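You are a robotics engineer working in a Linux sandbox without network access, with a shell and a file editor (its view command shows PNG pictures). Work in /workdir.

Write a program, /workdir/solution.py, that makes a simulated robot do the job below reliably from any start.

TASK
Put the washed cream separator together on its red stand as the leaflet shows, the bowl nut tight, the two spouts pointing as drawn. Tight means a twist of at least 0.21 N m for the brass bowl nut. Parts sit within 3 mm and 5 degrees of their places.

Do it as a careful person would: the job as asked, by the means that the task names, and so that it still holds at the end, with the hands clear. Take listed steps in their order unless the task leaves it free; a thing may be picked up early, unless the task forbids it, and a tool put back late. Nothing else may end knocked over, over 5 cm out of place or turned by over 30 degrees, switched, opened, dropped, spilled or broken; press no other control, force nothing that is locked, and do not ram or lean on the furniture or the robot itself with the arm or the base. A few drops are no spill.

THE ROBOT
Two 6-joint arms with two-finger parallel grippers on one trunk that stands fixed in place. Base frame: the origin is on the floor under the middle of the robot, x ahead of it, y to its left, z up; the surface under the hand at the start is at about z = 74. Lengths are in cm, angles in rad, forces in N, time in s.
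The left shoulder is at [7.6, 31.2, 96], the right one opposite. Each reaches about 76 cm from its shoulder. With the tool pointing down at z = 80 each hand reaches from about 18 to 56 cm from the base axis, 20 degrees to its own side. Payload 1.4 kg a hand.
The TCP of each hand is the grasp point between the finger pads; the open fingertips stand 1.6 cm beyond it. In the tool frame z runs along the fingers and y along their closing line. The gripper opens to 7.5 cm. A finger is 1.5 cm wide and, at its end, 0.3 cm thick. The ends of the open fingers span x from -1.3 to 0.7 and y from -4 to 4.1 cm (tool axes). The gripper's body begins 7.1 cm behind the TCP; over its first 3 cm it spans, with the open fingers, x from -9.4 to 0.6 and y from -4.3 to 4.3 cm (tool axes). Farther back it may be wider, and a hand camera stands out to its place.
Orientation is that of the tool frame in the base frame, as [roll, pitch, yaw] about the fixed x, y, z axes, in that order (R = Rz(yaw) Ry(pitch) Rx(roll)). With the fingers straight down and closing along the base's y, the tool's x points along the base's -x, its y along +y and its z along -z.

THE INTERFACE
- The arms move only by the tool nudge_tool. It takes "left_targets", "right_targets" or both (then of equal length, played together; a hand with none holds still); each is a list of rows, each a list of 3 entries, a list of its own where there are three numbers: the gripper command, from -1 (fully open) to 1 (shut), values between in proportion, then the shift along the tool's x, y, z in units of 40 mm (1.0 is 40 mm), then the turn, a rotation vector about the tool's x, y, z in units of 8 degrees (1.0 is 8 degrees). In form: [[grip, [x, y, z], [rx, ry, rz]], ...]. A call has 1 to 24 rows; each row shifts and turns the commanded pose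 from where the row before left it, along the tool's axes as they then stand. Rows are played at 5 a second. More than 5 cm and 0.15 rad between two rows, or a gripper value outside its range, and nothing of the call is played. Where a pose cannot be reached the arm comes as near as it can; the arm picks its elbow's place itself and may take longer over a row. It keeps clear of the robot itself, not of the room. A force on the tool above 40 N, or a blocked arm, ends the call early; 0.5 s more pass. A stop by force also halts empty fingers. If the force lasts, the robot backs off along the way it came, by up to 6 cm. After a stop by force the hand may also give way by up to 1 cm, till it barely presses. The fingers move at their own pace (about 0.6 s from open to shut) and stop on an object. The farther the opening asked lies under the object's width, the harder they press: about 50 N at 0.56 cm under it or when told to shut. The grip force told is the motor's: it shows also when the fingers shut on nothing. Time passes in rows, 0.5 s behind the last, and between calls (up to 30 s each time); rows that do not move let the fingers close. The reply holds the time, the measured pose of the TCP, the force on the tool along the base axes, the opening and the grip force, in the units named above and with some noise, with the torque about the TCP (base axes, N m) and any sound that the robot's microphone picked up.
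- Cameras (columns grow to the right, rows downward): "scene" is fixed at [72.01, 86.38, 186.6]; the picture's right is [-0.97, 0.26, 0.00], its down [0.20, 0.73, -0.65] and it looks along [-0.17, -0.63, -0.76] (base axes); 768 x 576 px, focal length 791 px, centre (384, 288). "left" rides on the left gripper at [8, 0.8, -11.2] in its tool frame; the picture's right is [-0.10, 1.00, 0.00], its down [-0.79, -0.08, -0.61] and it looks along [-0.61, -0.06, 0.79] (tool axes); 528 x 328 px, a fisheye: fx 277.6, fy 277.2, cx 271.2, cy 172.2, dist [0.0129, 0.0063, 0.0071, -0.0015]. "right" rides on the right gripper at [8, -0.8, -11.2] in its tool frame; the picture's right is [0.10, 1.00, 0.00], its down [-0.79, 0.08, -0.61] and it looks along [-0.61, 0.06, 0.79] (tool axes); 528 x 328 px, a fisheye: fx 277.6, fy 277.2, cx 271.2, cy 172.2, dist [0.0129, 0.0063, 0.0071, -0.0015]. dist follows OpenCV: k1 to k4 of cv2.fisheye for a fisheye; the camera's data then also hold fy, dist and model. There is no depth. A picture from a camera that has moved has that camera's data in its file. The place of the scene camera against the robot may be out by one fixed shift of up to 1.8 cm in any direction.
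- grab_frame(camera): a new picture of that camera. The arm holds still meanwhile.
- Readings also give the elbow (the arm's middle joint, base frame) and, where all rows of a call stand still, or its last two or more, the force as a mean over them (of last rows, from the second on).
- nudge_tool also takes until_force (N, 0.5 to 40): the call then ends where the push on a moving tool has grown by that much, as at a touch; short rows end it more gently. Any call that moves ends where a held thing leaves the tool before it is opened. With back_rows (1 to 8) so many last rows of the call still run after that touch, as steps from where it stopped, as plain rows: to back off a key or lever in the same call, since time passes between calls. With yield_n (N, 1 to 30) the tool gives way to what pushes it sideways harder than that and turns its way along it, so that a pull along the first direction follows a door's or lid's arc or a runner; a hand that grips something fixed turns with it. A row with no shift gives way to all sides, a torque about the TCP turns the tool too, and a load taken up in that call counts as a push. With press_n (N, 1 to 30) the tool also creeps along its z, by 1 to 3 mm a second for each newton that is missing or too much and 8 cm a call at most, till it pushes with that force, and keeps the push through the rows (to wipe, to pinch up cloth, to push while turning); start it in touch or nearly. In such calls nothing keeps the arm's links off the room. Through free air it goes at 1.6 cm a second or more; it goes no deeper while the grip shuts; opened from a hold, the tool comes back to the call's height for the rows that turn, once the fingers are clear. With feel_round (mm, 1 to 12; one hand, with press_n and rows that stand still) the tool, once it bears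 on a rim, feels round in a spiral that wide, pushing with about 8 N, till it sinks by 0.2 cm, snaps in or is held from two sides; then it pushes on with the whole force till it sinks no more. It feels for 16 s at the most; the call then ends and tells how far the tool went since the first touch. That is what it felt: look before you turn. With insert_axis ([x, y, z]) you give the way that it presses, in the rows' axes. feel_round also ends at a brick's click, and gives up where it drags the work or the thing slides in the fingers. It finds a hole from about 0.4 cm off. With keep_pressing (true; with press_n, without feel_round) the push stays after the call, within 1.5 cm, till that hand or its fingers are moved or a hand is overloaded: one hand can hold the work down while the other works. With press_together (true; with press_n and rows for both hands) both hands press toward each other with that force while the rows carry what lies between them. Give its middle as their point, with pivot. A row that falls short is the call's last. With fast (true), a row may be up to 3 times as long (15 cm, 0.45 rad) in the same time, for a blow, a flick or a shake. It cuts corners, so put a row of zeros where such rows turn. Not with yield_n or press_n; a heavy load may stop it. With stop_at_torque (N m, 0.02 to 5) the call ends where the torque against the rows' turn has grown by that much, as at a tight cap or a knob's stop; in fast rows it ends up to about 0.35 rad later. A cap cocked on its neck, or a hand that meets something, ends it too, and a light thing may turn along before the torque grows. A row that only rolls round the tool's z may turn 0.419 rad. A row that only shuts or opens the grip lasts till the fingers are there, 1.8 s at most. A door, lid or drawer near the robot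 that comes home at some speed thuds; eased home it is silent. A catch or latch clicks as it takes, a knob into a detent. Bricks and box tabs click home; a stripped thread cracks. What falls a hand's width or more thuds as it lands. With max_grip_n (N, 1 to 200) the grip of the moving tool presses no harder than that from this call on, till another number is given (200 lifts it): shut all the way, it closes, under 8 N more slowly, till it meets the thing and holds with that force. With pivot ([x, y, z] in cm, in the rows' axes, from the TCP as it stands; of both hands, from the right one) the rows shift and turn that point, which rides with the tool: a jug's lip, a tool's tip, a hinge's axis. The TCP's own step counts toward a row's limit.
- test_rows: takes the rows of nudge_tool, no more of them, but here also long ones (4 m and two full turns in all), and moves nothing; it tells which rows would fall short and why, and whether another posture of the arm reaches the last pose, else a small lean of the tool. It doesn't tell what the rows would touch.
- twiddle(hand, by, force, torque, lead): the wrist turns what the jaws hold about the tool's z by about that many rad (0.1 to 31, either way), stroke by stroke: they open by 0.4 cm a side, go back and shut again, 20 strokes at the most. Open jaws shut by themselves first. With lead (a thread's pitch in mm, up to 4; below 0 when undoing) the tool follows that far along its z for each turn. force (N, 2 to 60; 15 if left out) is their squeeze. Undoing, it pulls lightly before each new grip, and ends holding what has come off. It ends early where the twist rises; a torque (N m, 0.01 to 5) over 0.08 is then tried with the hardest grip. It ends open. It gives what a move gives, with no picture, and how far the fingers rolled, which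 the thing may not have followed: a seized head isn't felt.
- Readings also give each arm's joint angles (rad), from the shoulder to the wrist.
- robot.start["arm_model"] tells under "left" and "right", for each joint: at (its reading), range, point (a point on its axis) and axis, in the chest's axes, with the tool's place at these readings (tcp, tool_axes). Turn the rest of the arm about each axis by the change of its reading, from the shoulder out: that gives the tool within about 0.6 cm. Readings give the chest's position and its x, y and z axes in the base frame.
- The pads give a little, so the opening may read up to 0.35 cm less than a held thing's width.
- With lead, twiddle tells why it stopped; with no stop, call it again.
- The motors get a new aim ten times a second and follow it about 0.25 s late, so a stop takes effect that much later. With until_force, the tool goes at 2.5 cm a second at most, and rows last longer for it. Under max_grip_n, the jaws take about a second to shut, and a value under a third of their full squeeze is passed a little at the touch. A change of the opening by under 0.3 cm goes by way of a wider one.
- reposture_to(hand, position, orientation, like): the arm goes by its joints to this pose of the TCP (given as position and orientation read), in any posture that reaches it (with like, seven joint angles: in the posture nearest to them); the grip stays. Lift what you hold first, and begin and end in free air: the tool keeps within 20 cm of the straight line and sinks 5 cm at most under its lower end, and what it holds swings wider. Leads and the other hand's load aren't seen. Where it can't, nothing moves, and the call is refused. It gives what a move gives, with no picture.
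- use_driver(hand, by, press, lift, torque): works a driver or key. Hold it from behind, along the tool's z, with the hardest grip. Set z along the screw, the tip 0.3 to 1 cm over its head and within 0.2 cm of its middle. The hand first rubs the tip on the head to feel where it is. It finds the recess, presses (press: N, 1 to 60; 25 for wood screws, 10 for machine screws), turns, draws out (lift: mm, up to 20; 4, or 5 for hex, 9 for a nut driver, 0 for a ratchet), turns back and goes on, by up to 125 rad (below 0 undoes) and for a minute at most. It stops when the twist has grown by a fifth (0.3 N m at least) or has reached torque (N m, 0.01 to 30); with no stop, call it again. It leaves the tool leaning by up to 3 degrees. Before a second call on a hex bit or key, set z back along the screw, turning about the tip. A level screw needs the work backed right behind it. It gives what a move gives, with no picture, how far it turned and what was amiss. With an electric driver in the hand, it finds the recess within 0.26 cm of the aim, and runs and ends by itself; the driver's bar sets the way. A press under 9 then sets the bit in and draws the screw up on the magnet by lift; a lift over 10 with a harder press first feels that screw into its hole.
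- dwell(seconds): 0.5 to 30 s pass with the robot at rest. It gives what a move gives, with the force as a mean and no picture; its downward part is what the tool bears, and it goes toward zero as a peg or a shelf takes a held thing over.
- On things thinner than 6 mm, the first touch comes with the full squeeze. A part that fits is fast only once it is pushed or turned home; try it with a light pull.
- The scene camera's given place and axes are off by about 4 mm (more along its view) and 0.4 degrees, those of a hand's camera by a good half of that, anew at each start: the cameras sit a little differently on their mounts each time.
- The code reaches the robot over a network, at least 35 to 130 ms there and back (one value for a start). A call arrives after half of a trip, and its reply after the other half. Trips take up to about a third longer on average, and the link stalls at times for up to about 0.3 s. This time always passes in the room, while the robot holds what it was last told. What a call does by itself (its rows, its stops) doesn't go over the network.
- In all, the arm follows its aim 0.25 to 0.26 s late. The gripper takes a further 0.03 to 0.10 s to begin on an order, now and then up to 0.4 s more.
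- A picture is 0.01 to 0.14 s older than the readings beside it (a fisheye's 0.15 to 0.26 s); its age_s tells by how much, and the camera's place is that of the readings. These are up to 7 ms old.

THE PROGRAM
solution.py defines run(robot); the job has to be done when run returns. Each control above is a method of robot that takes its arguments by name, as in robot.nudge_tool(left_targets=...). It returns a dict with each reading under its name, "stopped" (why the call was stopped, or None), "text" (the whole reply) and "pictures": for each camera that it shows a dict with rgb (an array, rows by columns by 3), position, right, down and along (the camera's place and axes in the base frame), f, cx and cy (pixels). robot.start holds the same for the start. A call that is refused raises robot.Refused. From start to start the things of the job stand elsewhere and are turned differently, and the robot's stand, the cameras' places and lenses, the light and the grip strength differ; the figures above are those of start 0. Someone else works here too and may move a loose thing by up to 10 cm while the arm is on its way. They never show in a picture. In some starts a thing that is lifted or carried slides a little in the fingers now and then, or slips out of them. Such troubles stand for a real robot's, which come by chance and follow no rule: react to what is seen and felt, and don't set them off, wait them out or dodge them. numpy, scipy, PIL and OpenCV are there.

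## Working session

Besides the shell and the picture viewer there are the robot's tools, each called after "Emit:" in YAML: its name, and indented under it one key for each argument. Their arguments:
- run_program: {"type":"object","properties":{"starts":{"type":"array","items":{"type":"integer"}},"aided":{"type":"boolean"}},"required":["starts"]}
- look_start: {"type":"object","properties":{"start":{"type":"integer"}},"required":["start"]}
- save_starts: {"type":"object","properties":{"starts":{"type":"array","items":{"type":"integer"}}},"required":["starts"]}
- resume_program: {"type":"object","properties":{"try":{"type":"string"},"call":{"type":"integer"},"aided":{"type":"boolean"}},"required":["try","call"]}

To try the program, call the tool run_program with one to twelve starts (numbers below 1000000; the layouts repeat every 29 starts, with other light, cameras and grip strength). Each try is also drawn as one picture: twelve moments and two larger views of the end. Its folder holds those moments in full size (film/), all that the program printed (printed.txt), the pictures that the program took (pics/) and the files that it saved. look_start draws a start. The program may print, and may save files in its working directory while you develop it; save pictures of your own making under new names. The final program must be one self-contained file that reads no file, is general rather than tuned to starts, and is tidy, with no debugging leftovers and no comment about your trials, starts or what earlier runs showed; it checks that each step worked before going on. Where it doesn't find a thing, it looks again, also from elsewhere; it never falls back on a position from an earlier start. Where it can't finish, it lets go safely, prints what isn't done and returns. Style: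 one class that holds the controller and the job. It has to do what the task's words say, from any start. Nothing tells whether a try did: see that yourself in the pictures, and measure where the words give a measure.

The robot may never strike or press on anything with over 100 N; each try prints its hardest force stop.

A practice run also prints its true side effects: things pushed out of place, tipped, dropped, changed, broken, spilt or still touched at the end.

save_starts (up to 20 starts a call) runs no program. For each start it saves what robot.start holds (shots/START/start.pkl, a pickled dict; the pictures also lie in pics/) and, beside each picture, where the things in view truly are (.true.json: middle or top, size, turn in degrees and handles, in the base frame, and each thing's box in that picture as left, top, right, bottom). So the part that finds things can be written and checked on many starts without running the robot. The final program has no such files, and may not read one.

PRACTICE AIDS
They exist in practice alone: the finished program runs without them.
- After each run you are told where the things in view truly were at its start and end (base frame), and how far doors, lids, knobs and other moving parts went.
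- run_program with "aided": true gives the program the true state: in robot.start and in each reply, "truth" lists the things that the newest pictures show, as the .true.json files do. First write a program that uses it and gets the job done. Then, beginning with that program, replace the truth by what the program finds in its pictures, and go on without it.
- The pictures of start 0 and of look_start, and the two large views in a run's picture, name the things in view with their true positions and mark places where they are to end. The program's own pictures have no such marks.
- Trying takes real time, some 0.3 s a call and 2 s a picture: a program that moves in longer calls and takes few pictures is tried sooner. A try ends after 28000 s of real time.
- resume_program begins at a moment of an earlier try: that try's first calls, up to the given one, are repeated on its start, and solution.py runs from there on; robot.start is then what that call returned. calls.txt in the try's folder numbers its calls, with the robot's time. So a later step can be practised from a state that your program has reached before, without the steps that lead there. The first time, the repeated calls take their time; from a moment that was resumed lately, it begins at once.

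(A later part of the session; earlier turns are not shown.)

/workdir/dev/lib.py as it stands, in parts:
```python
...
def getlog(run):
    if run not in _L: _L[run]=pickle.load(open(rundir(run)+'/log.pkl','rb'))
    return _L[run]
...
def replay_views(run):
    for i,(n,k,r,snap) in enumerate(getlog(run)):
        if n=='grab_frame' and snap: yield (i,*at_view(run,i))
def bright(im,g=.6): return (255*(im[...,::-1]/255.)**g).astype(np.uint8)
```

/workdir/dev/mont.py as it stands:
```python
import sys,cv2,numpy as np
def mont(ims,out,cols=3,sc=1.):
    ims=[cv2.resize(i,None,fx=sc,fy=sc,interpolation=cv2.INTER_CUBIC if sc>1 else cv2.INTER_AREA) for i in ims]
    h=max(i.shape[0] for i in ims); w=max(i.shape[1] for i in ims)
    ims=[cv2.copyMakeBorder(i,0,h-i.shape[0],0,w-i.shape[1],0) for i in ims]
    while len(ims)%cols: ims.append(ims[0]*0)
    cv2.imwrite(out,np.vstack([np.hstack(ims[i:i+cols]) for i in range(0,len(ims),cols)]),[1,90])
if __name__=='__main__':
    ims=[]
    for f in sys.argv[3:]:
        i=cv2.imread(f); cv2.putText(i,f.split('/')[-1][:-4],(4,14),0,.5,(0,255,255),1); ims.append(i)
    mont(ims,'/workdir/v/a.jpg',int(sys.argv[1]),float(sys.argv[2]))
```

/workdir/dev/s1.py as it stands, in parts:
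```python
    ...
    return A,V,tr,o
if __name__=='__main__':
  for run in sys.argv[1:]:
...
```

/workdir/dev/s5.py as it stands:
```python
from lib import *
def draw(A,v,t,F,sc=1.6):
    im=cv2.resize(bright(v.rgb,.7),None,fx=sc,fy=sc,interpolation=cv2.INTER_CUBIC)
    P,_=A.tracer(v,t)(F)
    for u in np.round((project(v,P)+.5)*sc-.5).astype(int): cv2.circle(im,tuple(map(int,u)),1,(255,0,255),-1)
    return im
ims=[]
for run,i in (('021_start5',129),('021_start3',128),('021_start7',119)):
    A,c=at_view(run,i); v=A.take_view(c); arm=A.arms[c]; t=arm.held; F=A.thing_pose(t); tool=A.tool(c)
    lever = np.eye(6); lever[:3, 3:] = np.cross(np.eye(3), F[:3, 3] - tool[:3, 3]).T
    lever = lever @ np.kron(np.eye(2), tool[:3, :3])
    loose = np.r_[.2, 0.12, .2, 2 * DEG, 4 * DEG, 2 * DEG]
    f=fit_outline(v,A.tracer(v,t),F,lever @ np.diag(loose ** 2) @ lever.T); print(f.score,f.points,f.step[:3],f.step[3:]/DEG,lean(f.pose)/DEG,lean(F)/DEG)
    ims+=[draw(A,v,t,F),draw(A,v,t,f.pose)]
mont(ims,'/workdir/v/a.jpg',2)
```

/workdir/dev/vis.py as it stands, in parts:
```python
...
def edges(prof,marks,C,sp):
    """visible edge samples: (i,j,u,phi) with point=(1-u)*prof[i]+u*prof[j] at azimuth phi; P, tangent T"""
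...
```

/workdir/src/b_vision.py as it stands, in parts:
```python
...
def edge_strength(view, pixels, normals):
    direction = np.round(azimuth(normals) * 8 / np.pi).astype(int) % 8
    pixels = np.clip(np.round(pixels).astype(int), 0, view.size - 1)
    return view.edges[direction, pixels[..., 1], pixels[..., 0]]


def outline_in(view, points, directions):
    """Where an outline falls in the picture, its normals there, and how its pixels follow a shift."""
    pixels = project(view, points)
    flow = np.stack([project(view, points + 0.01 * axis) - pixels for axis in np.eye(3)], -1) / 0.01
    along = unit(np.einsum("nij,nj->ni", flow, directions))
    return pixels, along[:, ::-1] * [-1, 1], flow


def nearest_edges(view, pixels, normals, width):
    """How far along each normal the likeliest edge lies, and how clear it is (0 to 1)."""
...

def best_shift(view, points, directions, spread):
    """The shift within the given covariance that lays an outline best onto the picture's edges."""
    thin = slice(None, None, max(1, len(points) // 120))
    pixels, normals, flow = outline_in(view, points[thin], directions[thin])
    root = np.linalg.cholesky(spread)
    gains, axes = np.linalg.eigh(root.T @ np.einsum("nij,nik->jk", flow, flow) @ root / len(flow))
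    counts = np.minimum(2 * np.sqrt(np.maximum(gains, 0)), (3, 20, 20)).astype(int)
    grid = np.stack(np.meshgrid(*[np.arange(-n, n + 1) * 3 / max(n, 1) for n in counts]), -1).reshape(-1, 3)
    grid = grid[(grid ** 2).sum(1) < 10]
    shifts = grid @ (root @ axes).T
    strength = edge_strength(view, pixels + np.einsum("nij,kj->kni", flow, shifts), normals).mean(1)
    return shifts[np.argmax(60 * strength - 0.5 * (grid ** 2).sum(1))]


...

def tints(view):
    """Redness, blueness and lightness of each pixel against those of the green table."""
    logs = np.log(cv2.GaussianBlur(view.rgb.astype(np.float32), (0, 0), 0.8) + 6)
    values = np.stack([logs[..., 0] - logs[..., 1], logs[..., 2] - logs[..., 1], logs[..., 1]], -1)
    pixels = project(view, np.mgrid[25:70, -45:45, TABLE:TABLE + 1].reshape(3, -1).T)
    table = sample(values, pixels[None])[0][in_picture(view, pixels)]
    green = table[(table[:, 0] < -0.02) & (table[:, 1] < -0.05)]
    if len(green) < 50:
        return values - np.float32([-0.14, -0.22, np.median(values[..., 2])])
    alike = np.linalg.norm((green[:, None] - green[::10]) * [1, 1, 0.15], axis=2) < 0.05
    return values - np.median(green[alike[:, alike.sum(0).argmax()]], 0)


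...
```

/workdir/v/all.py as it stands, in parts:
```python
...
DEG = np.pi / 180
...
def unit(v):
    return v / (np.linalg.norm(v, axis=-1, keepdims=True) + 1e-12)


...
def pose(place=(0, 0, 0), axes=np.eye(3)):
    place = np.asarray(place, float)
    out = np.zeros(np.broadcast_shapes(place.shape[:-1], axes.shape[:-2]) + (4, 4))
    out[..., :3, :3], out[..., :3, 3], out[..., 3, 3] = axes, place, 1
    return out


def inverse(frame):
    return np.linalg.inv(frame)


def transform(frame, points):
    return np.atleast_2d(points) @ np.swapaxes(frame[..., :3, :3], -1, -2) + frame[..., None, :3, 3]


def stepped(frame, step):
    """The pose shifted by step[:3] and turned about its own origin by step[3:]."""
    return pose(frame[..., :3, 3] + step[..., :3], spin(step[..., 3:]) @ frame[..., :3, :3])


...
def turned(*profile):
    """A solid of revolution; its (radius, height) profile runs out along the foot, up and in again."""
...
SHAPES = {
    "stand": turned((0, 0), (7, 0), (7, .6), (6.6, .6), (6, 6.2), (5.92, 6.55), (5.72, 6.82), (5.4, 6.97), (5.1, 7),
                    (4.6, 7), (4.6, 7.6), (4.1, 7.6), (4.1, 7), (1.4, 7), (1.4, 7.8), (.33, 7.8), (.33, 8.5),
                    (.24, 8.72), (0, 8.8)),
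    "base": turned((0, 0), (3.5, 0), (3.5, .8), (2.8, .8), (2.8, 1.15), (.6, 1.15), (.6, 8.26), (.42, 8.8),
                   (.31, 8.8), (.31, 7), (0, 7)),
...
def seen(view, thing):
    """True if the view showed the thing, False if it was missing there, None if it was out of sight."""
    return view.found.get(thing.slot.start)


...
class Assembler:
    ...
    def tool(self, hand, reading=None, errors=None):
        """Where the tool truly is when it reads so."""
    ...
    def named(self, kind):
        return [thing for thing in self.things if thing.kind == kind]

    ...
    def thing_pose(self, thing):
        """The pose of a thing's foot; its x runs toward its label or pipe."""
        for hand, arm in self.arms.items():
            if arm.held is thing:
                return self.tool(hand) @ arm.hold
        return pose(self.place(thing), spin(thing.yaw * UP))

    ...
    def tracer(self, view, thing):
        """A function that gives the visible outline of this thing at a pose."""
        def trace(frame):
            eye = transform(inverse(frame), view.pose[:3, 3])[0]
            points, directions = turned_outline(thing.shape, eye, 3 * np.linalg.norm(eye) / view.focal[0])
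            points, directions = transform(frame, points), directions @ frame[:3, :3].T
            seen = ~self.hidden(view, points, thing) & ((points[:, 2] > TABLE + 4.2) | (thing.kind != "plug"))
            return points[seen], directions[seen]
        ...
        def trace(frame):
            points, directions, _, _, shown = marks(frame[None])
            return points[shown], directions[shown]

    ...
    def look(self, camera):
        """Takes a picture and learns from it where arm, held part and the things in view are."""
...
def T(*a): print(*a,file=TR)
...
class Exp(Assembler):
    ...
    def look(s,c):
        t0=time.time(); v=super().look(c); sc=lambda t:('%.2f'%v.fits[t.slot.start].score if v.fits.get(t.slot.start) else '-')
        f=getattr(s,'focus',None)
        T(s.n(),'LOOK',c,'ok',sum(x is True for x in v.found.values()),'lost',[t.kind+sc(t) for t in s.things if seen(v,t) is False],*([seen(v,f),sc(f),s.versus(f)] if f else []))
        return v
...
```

View /workdir/v/a.jpg

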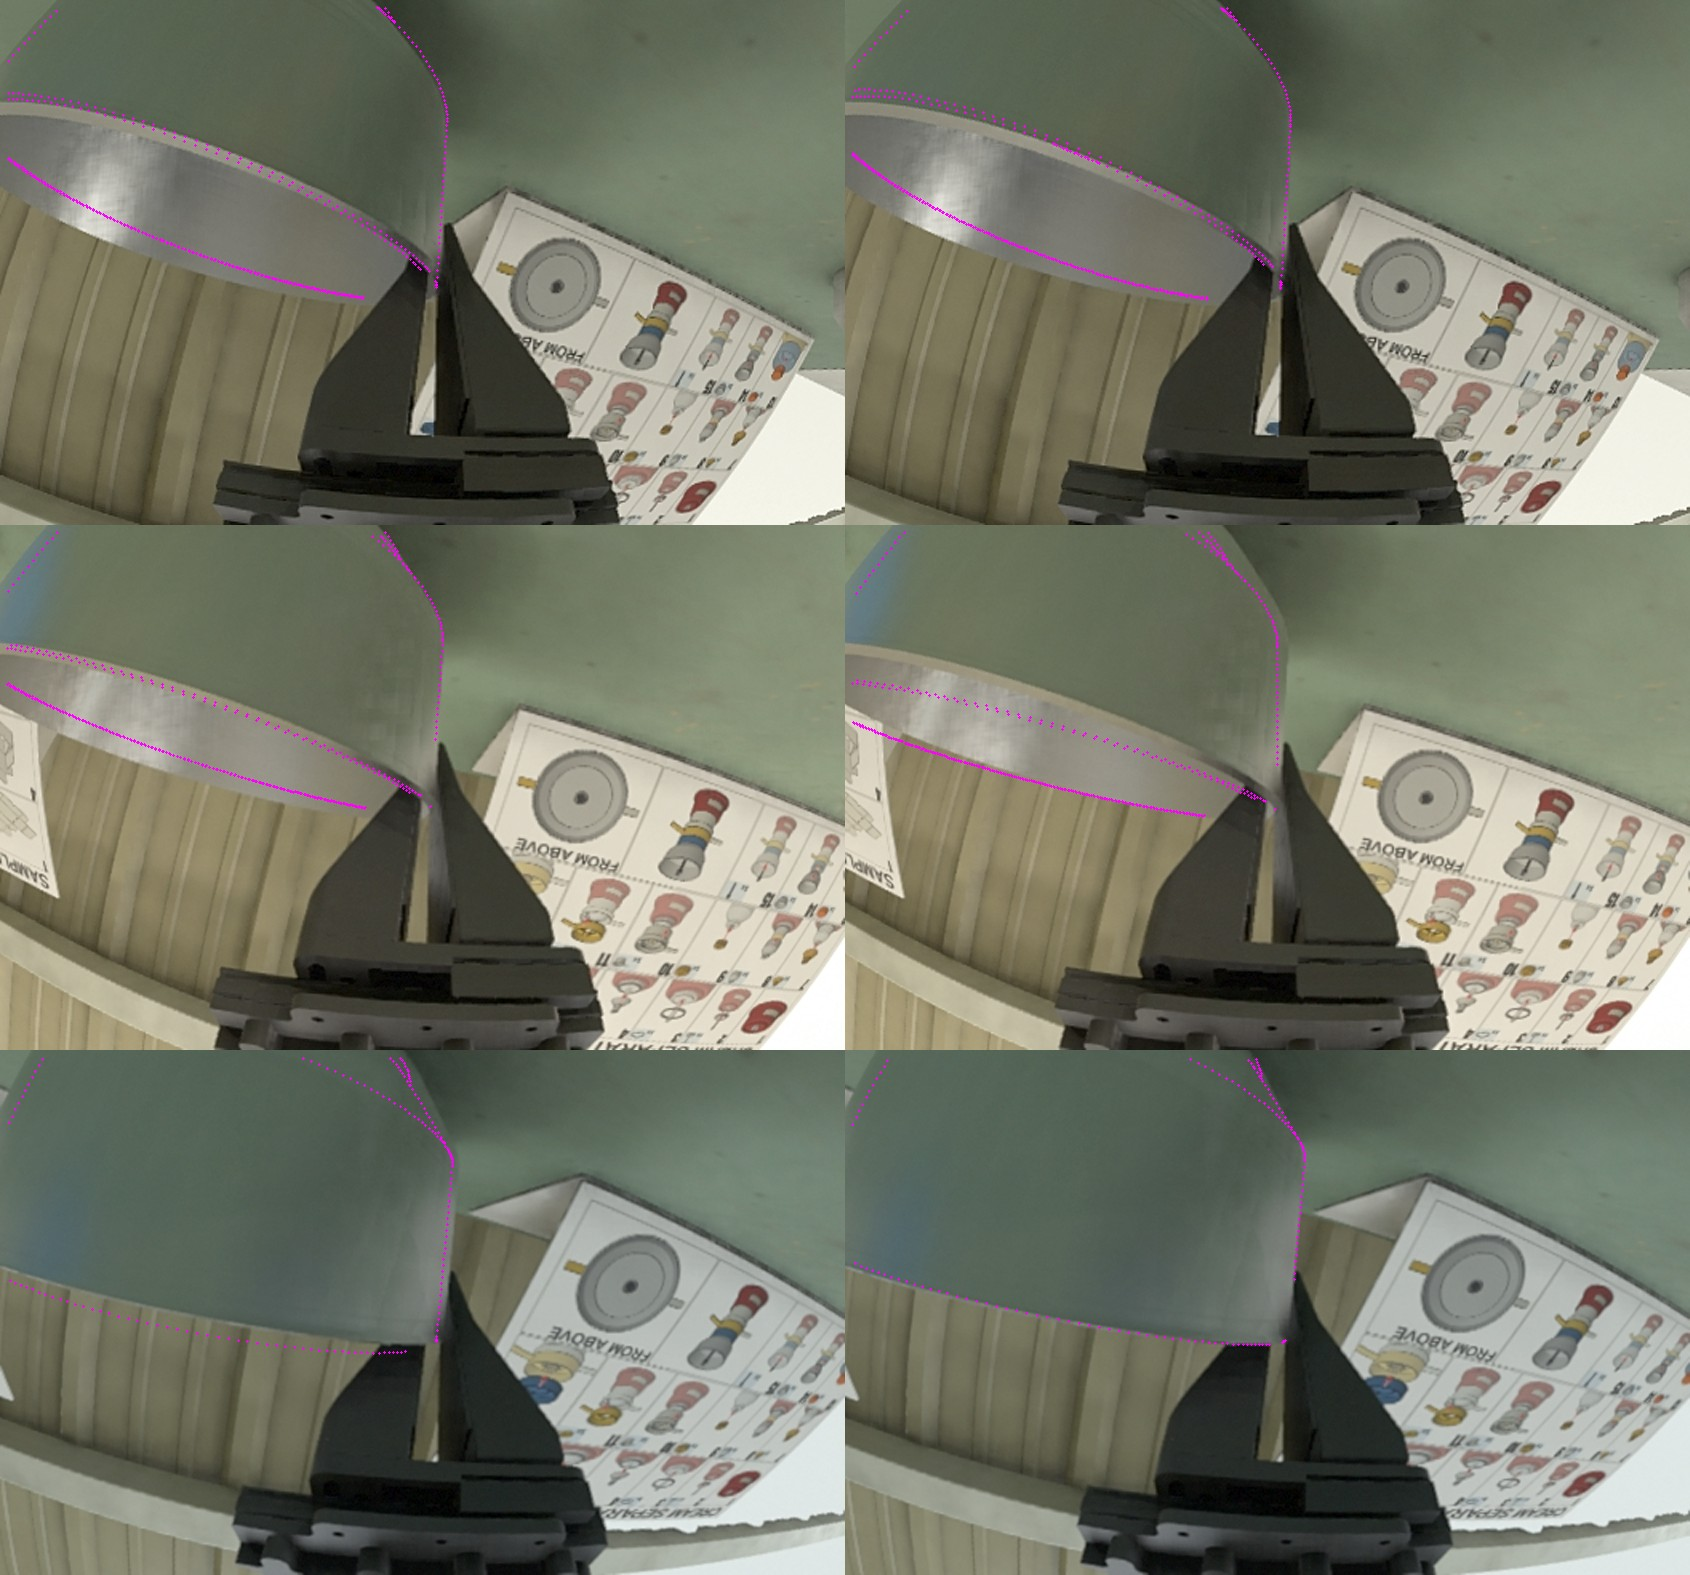

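```bash
cd /workdir; cp -r src v/src_bak1; python - <<'E'
import re
p='src/b_vision.py'; s=open(p).read()
a=s.index('def best_shift'); b=s.index('def tints')
s=s[:a]+'''def body_flow(view, points, directions, origin):
    """An outline's pixels and normals, and how they follow a shift of the body and a turn about its origin."""
    pixels, normals, flow = outline_in(view, points, directions)
    flow = np.concatenate([flow, np.cross((points - origin)[:, None], flow)], -1)
    return pixels, normals, flow, np.einsum("ni,nij->nj", normals, flow)


def best_step(view, points, directions, origin, spread):
    """The step within the given covariance that lays an outline best onto the picture's edges."""
    thin = slice(None, None, max(1, len(points) // 100))
    pixels, normals, flow, slopes = body_flow(view, points[thin], directions[thin], origin)
    root = np.linalg.cholesky(spread)
    gains, axes = np.linalg.eigh(root.T @ slopes.T @ slopes @ root / len(slopes))
    counts = np.minimum(2.5 * np.sqrt(np.maximum(gains[2:], 0)), (2, 5, 14, 20)).astype(int)
    grid = np.stack(np.meshgrid(*[np.arange(-n, n + 1) * 3 / (n + 0.5) for n in counts]), -1).reshape(-1, 4)
    grid = grid[(grid ** 2).sum(1) < 10]
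    steps = grid @ (root @ axes[:, 2:]).T
    moved = pixels + (steps @ flow.reshape(-1, 6).T).reshape(len(steps), -1, 2)
    return steps[np.argmax(60 * edge_strength(view, moved, normals).mean(1) - 0.5 * (grid ** 2).sum(1))]


def fit_outline(view, trace, start, spread):
    """Fits a body's pose to the picture, from a guess and its covariance; None if too little shows.

    trace(pose) gives the body's visible outline. The score is the share of it that lies on edges.
    """
    points, directions = trace(start)
    if len(points) < 16:
        return None
    stiffness = np.linalg.inv(spread)
    step = best_step(view, points, directions, start[:3, 3], spread)
    for width in (4, 4, 3, 2.5, 2, 1.5):
        found = stepped(start, step)
        points, directions = trace(found)
        if len(points) < 16:
            return None
        pixels, normals, _, slopes = body_flow(view, points, directions, found[:3, 3])
        distance, clarity = nearest_edges(view, pixels, normals, width)
        weights = clarity / (1 + (distance / (0.3 * width)) ** 2) / (0.15 + len(points) / 400)
        covariance = np.linalg.inv(stiffness + slopes.T @ (slopes * weights[:, None]))
        step = step + covariance @ (slopes.T @ (weights * distance) - stiffness @ step)
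    score = np.mean(edge_strength(view, pixels, normals) * np.exp(-0.5 * (distance / 0.8) ** 2) * (clarity > 0))
    return Record(pose=stepped(start, step), step=step, covariance=covariance, score=score, points=len(points),
                  surprise=step @ stiffness @ step)


'''+s[b:]
open(p,'w').write(s)
E
cd dev; python s5.py
```

```text
0.45640814210778397 416 [ 0.02 -0.47  0.54] [-3.01 -2.93 -1.62] 3.0059148415391816 1.6176731219302902
0.45947090041079675 380 [-0.1  -0.24  0.48] [-2.95 -2.45 -1.8 ] 2.913063499548042 1.0414345147609074
0.36473323823695397 150 [-0.14  0.1  -0.1 ] [-0.19 -2.02 -1.59] 0.5618931739217479 2.0549598577991746
```

View /workdir/v/a.jpg

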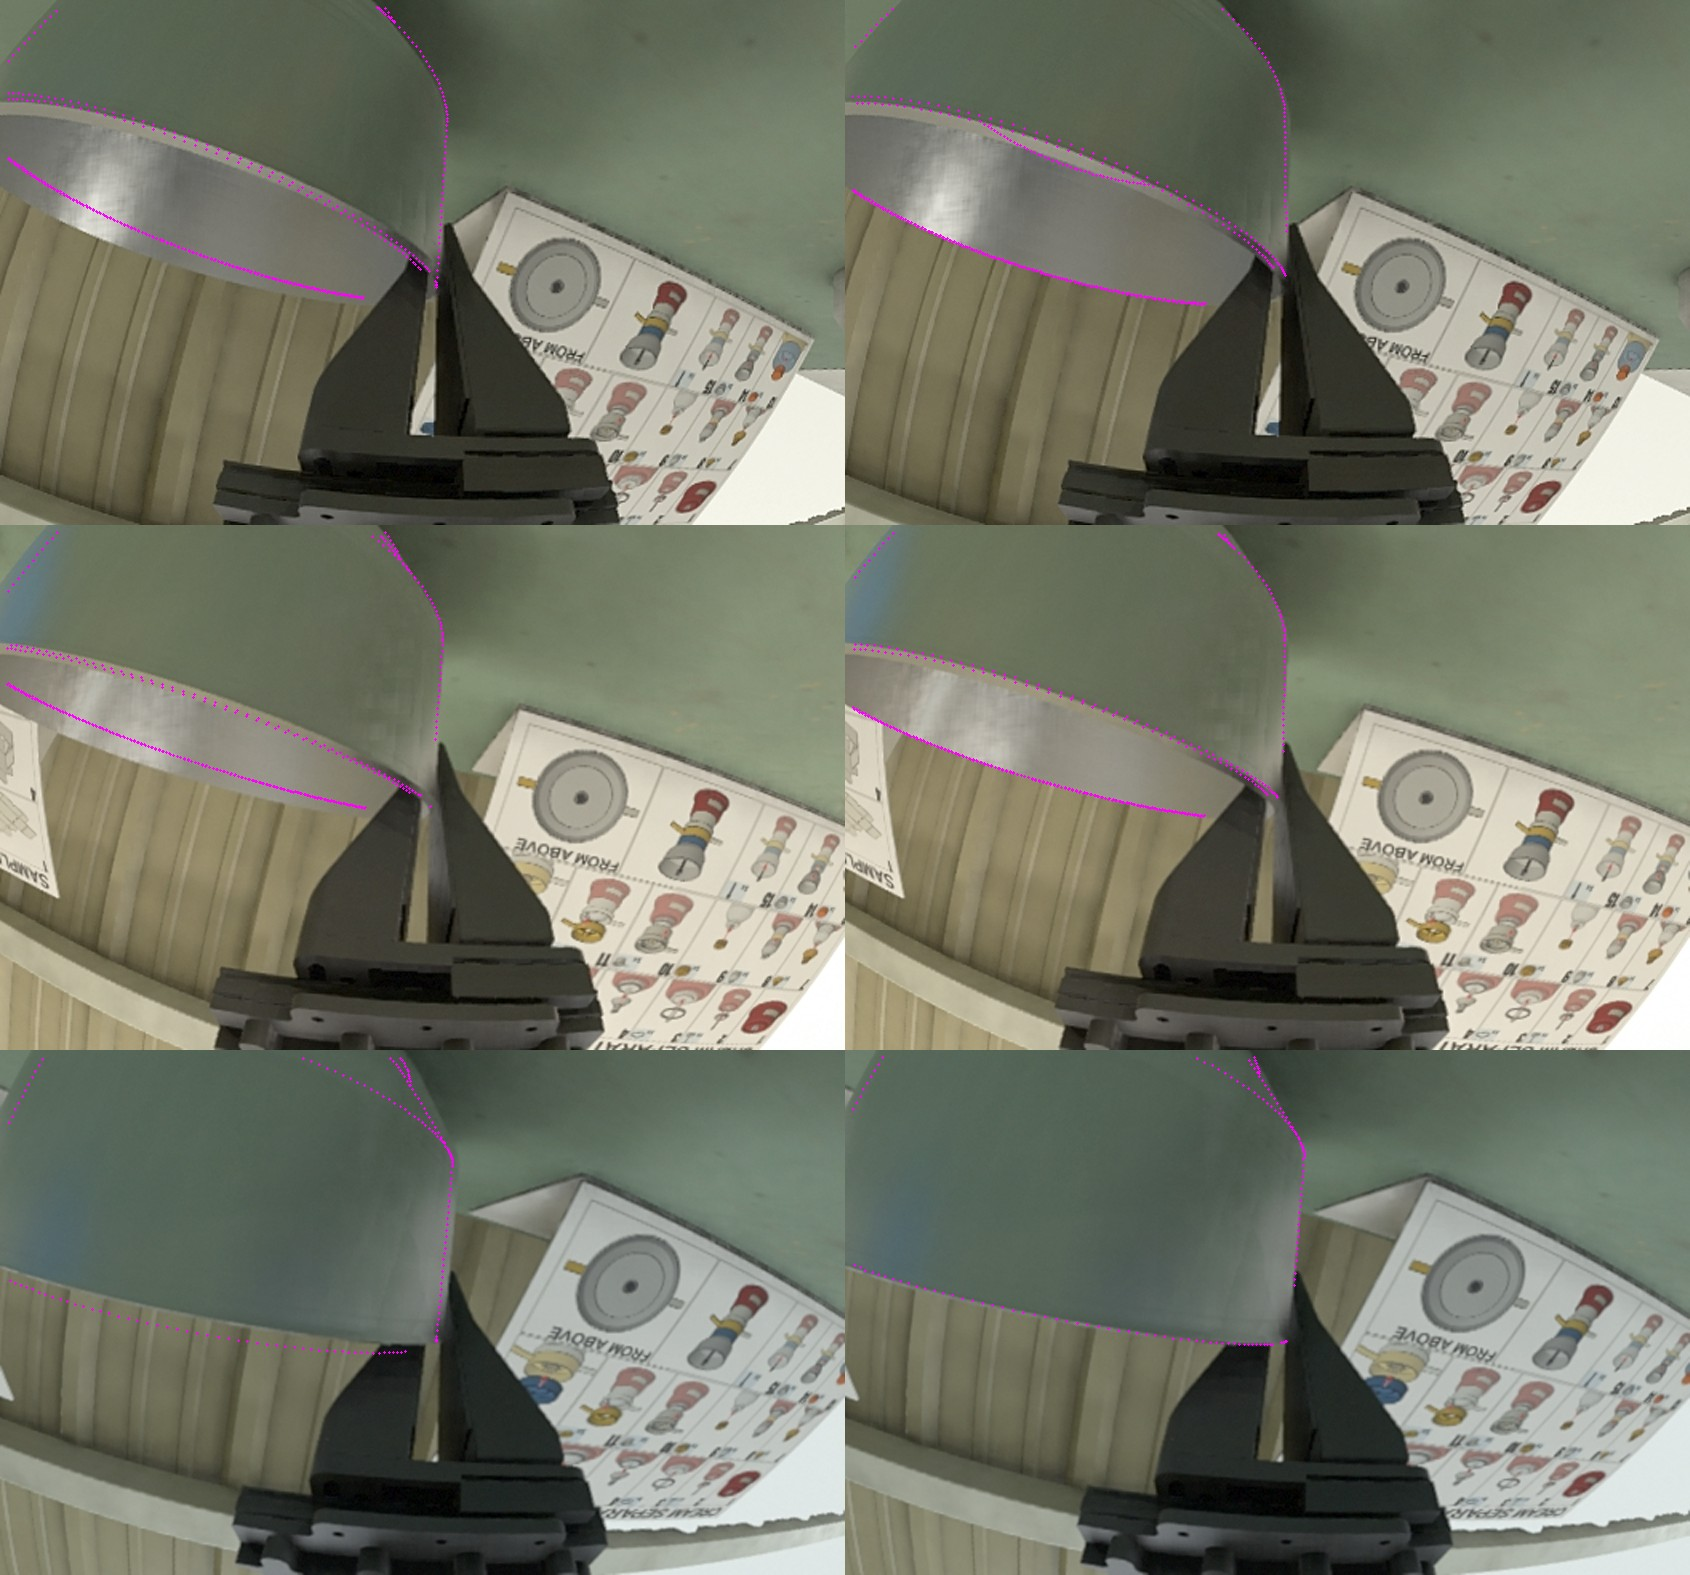

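```bash
cd /workdir/dev; cat > s6.py <<'E'
from lib import *
# profile refinement: s6.py kind run...
def collect(kind,runs,far=36):
    out=[]
    for run in runs:
        for i,A,c in replay_views(run):
            if c=='scene': continue
            ts=[t for t in A.named(kind) if np.linalg.norm(A.thing_pose(t)[:3,3]-A.tool(c)[:3,3])<far-10]
            if not ts: continue
            v=A.look(c)
            for t in ts:
                f=v.fits.get(t.slot.start)
                if seen(v,t) and f and f.points>150 and f.score>.3 and np.linalg.norm(f.pose[:3,3]-v.pose[:3,3])<far: out.append([A,v,t,f.pose,run,i])
    return out
def refine(kind,data,prof,fixed=(),rounds=5,prior=.05):
    p0=np.array(prof,float); p=p0.copy(); n=len(p)
    for it in range(rounds):
        sh=turned(*p); H=np.eye(2*n)/prior**2; g=(p0-p).ravel()/prior**2; st=np.zeros((n,2,2)); sc=[]
        for k in range(n):
            if p0[k,0]==0: H[2*k,2*k]+=1e9
            if p0[k,1]==0: H[2*k+1,2*k+1]+=1e9
        for k in fixed: H[k,k]+=1e9
        for d in data:
            A,v,t,F=d[:4]; t.shape=sh
            f=fit_outline(v,A.tracer(v,t),F,np.diag(np.r_[[.05]*3,[.5*DEG]*3]**2))
            if not f: continue
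            d[3]=F=f.pose; sc.append(f.score)
            P,D=A.tracer(v,t)(F); px,nm,flow,sl=body_flow(v,P,D,F[:3,3]); dist,cl=nearest_edges(v,px,nm,4 if it<3 else 2.5)
            L=transform(inverse(F),P); rz=np.c_[np.hypot(L[:,0],L[:,1]),L[:,2]]
            s=np.clip(((rz[:,None]-p)*sh.sides).sum(-1)/((sh.sides**2).sum(-1)+1e-9),0,1); e=np.linalg.norm(rz[:,None]-p-s[...,None]*sh.sides,axis=-1); k=e.argmin(1); s=s[np.arange(len(k)),k]
            dr=(sl[:,:3]*(unit(L*[1,1,0])@F[:3,:3].T)).sum(1); dz=sl[:,:3]@F[:3,2]
            J=np.zeros((len(k),n,2)); ar=np.arange(len(k)); J[ar,k]+=(1-s)[:,None]*np.c_[dr,dz]; J[ar,(k+1)%n]+=s[:,None]*np.c_[dr,dz]; J=J.reshape(len(k),-1)
            w=cl/(1+(dist/1.2)**2)/(.15+len(k)/400)
            Hpp=sl.T@(sl*w[:,None])+np.diag(1/np.r_[[.3]*3,[2*DEG]*3]**2); Hps=sl.T@(J*w[:,None]); X=np.linalg.solve(Hpp,np.c_[Hps,sl.T@(w*dist)])
            H+=J.T@(J*w[:,None])-Hps.T@X[:,:-1]; g+=J.T@(w*dist)-Hps.T@X[:,-1]
            es=edge_strength(v,px,nm)*np.exp(-.5*(dist/.8)**2); isrim=(s<1e-4)|(s>1-1e-4); kk=np.where(s>1-1e-4,(k+1)%n,k)
            np.add.at(st,(kk,np.where(isrim,0,1)),np.c_[es,np.ones(len(k))])
        dp=np.linalg.solve(H,g).reshape(n,2); p+=dp; print(it,'score %.3f'%np.mean(sc),len(sc),'step %.3f'%np.abs(dp).max())
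    sd=np.sqrt(np.diag(np.linalg.inv(H))).reshape(n,2)
    for k in range(n): print(k,p0[k],'->',p[k],'±',np.round(sd[k],2),'rim %.2f/%d'%(st[k,0,0]/max(1,st[k,0,1]),st[k,0,1]),'side %.2f/%d'%(st[k,1,0]/max(1,st[k,1,1]),st[k,1,1]))
    return p
if __name__=='__main__':
    kind=sys.argv[1]; data=collect(kind,sys.argv[2:]); refine(kind,data,SHAPES[kind].profile,fixed=(2,))
E
(python s6.py tank 021_start5 021_start3 021_start7 > /tmp/o1.txt 2>&1 &) ; python s6.py "white spout" 021_start5 021_start3 021_start7; sleep 5; cat /tmp/o1.txt
```

```text
0 score 0.607 31 step 0.125
1 score 0.677 31 step 0.053
2 score 0.682 31 step 0.018
3 score 0.682 31 step 0.024
4 score 0.682 31 step 0.003
0 [4.7 0. ] -> [4.77 0.  ] ± [0.03 0.  ] rim 0.74/52 side 0.00/0
1 [5. 0.] -> [5. 0.] ± [0. 0.] rim 0.84/979 side 0.72/662
2 [5.   4.55] -> [5.02 4.55] ± [0.01 0.05] rim 0.00/0 side 0.00/0
3 [5.8  4.55] -> [5.79 4.59] ± [0.   0.01] rim 0.55/1594 side 0.70/441
4 [5.8 6.6] -> [5.81 6.61] ± [0.   0.01] rim 0.66/3466 side 0.00/0
5 [5.48 6.6 ] -> [5.48 6.6 ] ± [0.   0.01] rim 0.74/2614 side 0.00/0
6 [5.48 4.85] -> [5.54 4.77] ± [0.01 0.01] rim 0.52/714 side 0.00/0
7 [4.22 4.85] -> [4.14 4.68] ± [0.01 0.03] rim 0.34/160 side 0.63/68
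8 [4.22 5.5 ] -> [4.21 5.43] ± [0.   0.01] rim 0.78/1348 side 0.00/0
9 [3.98 5.5 ] -> [3.92 5.52] ± [0.   0.01] rim 0.54/1664 side 0.00/0
10 [3.98 4.55] -> [3.91 4.49] ± [0.01 0.01] rim 0.82/981 side 0.00/0
11 [4.7  4.55] -> [4.7  4.55] ± [0.05 0.05] rim 0.00/0 side 0.00/0
0 score 0.476 21 step 0.097
1 score 0.499 21 step 0.083
2 score 0.527 21 step 0.045
3 score 0.572 21 step 0.041
4 score 0.593 21 step 0.023
0 [0. 0.] -> [0. 0.] ± [0. 0.] rim 0.00/0 side 0.00/0
1 [5.2 0. ] -> [5.2 0. ] ± [0. 0.] rim 0.35/133 side 0.45/7
2 [5.3 0.4] -> [5.46 0.27] ± [0.03 0.04] rim 0.00/0 side 0.49/137
3 [7.47 2.7 ] -> [7.45 2.75] ± [0.02 0.01] rim 0.22/432 side 0.41/526
4 [8.55 8.5 ] -> [8.45 8.46] ± [0.02 0.02] rim 0.68/2977 side 0.00/0
5 [8.3 8.5] -> [8.45 8.46] ± [0.02 0.02] rim 0.68/2966 side 0.00/0
6 [7.3 2.9] -> [7.3  2.81] ± [0.04 0.02] rim 0.24/412 side 0.00/0
7 [5.3 0.9] -> [5.36 0.99] ± [0.04 0.03] rim 0.26/94 side 0.00/0
8 [1.1 0.9] -> [1.1 0.9] ± [0.05 0.05] rim 0.00/0 side 0.00/0
9 [1.1 2. ] -> [1.08 1.98] ± [0.04 0.04] rim 0.08/11 side 0.00/0
10 [0.67 2.  ] -> [0.67 2.  ] ± [0.05 0.05] rim 0.00/0 side 0.00/0
11 [0.67 0.5 ] -> [0.67 0.5 ] ± [0.05 0.05] rim 0.00/0 side 0.00/0
12 [0.  0.5] -> [0.  0.5] ± [0.   0.05] rim 0.00/0 side 0.00/0
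```

```bash
cd /workdir/dev; cat > s7.py <<'E'
from lib import *
ims=[]
for run,i,box in (('021_start5',121,(230,0,330,130)),('021_start5',132,(200,100,300,230)),('021_start5',132,(0,30,100,160)),('021_start7',114,(230,60,330,190))):
    rgb=getlog(run)[i][2]['pictures'].popitem()[1]['rgb'] if 0 else list(getlog(run)[i][2]['pictures'].values())[0]['rgb']
    ims.append(cv2.resize(bright(rgb,.8)[box[1]:box[3],box[0]:box[2]],None,fx=4,fy=4,interpolation=cv2.INTER_CUBIC))
mont(ims,'/workdir/v/a.jpg',4)
E
python s7.py; for k in "yellow spout" chamber; do (python s6.py "$k" 021_start5 021_start3 021_start7 | tail -n +5 > "/tmp/o_$k.txt" 2>&1 &) ; done; sleep 100; cat /tmp/o_*.txt
```

```text
(no output)
```

View /workdir/v/a.jpg

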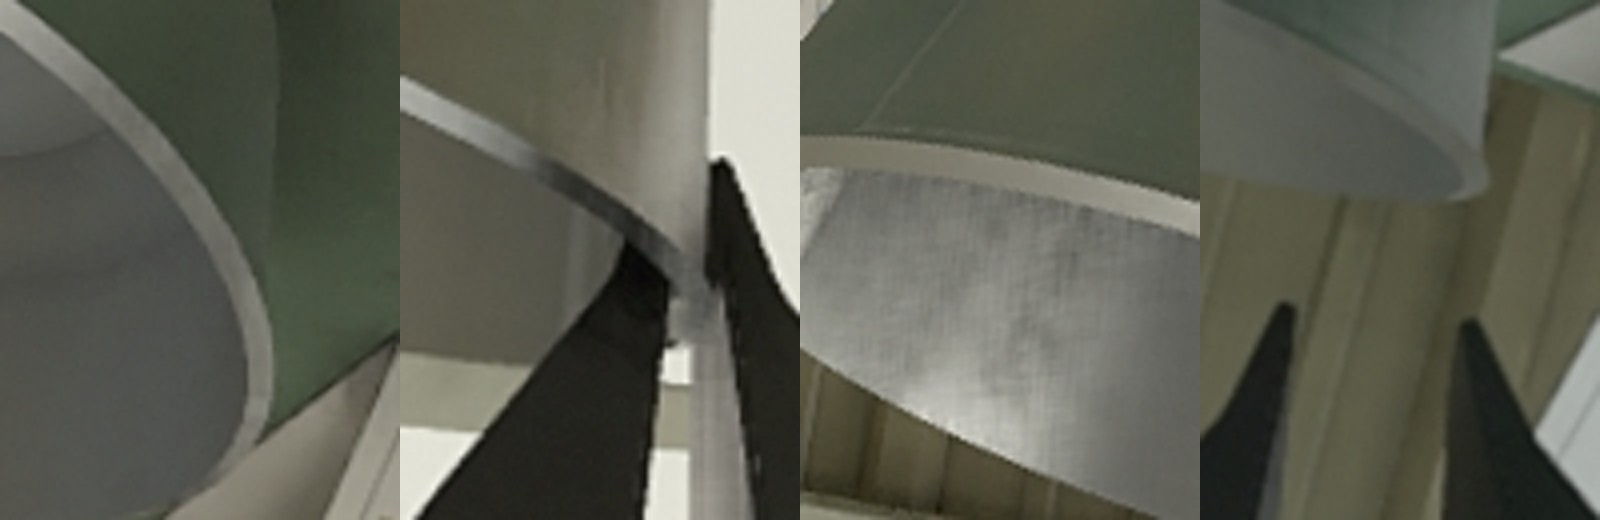

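```bash
cd /workdir/dev; cat /tmp/o_*.txt; cat > s7.py <<'E'
from s6 import *
data=collect('tank',['021_start5','021_start3','021_start7'])
data=[d for d in data if not (d[4]!='021_start7' and d[5]>129)]
print([(d[4][-1],d[5]) for d in data])
refine('tank',data,[(0, 0), (5.2, 0), (5.3, .3), (7.47, 2.72), (8.57, 8.42), (8.27, 8.52), (7.2, 2.85), (5.3, .95),(1.1, .9), (1.1, 2), (.67, 2), (.67, .5), (0, .5)],fixed=(2,),prior=.04,rounds=6)
E
python s7.py
```

```text
[('5', 78), ('5', 83), ('5', 121), ('5', 129), ('3', 73), ('3', 81), ('3', 121), ('3', 128), ('7', 114), ('7', 122), ('7', 132), ('7', 141), ('7', 143), ('7', 154), ('7', 157)]
0 score 0.527 15 step 0.055
1 score 0.540 15 step 0.036
2 score 0.544 15 step 0.044
3 score 0.549 15 step 0.034
4 score 0.557 15 step 0.014
5 score 0.561 15 step 0.006
0 [0. 0.] -> [0. 0.] ± [0. 0.] rim 0.00/0 side 0.00/0
1 [5.2 0. ] -> [5.2 0. ] ± [0. 0.] rim 0.36/89 side 0.00/0
2 [5.3 0.3] -> [5.44 0.19] ± [0.03 0.03] rim 0.00/0 side 0.64/102
3 [7.47 2.72] -> [7.47 2.74] ± [0.02 0.01] rim 0.29/288 side 0.37/356
4 [8.57 8.42] -> [8.54 8.37] ± [0.02 0.02] rim 0.65/1135 side 0.00/0
5 [8.27 8.52] -> [8.26 8.48] ± [0.02 0.02] rim 0.65/2031 side 0.00/0
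6 [7.2  2.85] -> [7.19 2.81] ± [0.03 0.02] rim 0.15/218 side 0.00/0
7 [5.3  0.95] -> [5.44 1.11] ± [0.03 0.03] rim 0.63/85 side 0.00/0
8 [1.1 0.9] -> [1.1 0.9] ± [0.04 0.04] rim 0.00/0 side 0.00/0
9 [1.1 2. ] -> [1.09 1.98] ± [0.04 0.04] rim 0.08/10 side 0.00/0
10 [0.67 2.  ] -> [0.66 1.99] ± [0.04 0.04] rim 0.00/3 side 0.00/0
11 [0.67 0.5 ] -> [0.67 0.5 ] ± [0.04 0.04] rim 0.00/0 side 0.00/0
12 [0.  0.5] -> [0.  0.5] ± [0.   0.04] rim 0.00/0 side 0.00/0
```

```bash
sleep 20; cat /tmp/o_*.txt; ps aux | grep s6 | head -3
```

```text
4 score 0.694 31 step 0.005
0 [0. 0.] -> [0. 0.] ± [0. 0.] rim 0.00/0 side 0.00/0
1 [5.2 0. ] -> [ 5.2 -0. ] ± [0. 0.] rim 0.52/472 side 0.00/0
2 [5.2  0.65] -> [5.2  0.65] ± [0.05 0.05] rim 0.00/0 side 0.00/0
3 [5.8  0.65] -> [5.75 0.66] ± [0.01 0.01] rim 0.68/2101 side 0.60/807
4 [5.8 3.6] -> [5.78 3.58] ± [0.01 0.01] rim 0.64/4484 side 0.00/0
5 [5.48 3.6 ] -> [5.47 3.6 ] ± [0.01 0.01] rim 0.79/4558 side 0.00/0
6 [5.48 1.  ] -> [5.44 1.07] ± [0.01 0.01] rim 0.75/1584 side 0.00/0
7 [3.09 1.  ] -> [3.07 0.98] ± [0.01 0.03] rim 0.63/147 side 0.40/72
8 [3.09 1.6 ] -> [3.09 1.72] ± [0.01 0.01] rim 0.63/1539 side 0.00/0
9 [2.79 1.6 ] -> [2.8  1.61] ± [0.01 0.01] rim 0.69/1364 side 0.00/0
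10 [2.79 1.  ] -> [2.77 1.06] ± [0.01 0.01] rim 0.78/823 side 0.00/0
11 [0. 1.] -> [-0.  1.] ± [0.   0.05] rim 0.00/0 side 0.00/0
4 score 0.661 27 step 0.011
0 [2.6 0. ] -> [2.67 0.  ] ± [0.02 0.  ] rim 0.32/291 side 0.00/0
1 [5.2 0. ] -> [ 5.2 -0. ] ± [0. 0.] rim 0.62/422 side 0.00/0
2 [5.2  0.65] -> [5.2  0.65] ± [0.05 0.05] rim 0.00/0 side 0.00/0
3 [5.8  0.65] -> [5.74 0.65] ± [0.01 0.01] rim 0.62/1761 side 0.59/740
4 [5.8 4. ] -> [5.76 3.95] ± [0.01 0.01] rim 0.64/3429 side 0.00/0
5 [5.48 4.  ] -> [5.45 3.96] ± [0.01 0.01] rim 0.80/3004 side 0.00/0
6 [5.48 0.95] -> [5.45 0.92] ± [0.02 0.01] rim 0.75/1073 side 0.00/0
7 [2.88 0.95] -> [2.86 0.88] ± [0.01 0.03] rim 0.32/90 side 0.53/25
8 [2.88 1.47] -> [2.88 1.49] ± [0.01 0.01] rim 0.50/915 side 0.00/0
9 [2.6  1.47] -> [2.56 1.49] ± [0.01 0.01] rim 0.74/861 side 0.00/0
agent     5147  0.0  0.0   4320  2604 ?        S    21:19   0:00 grep s6
```

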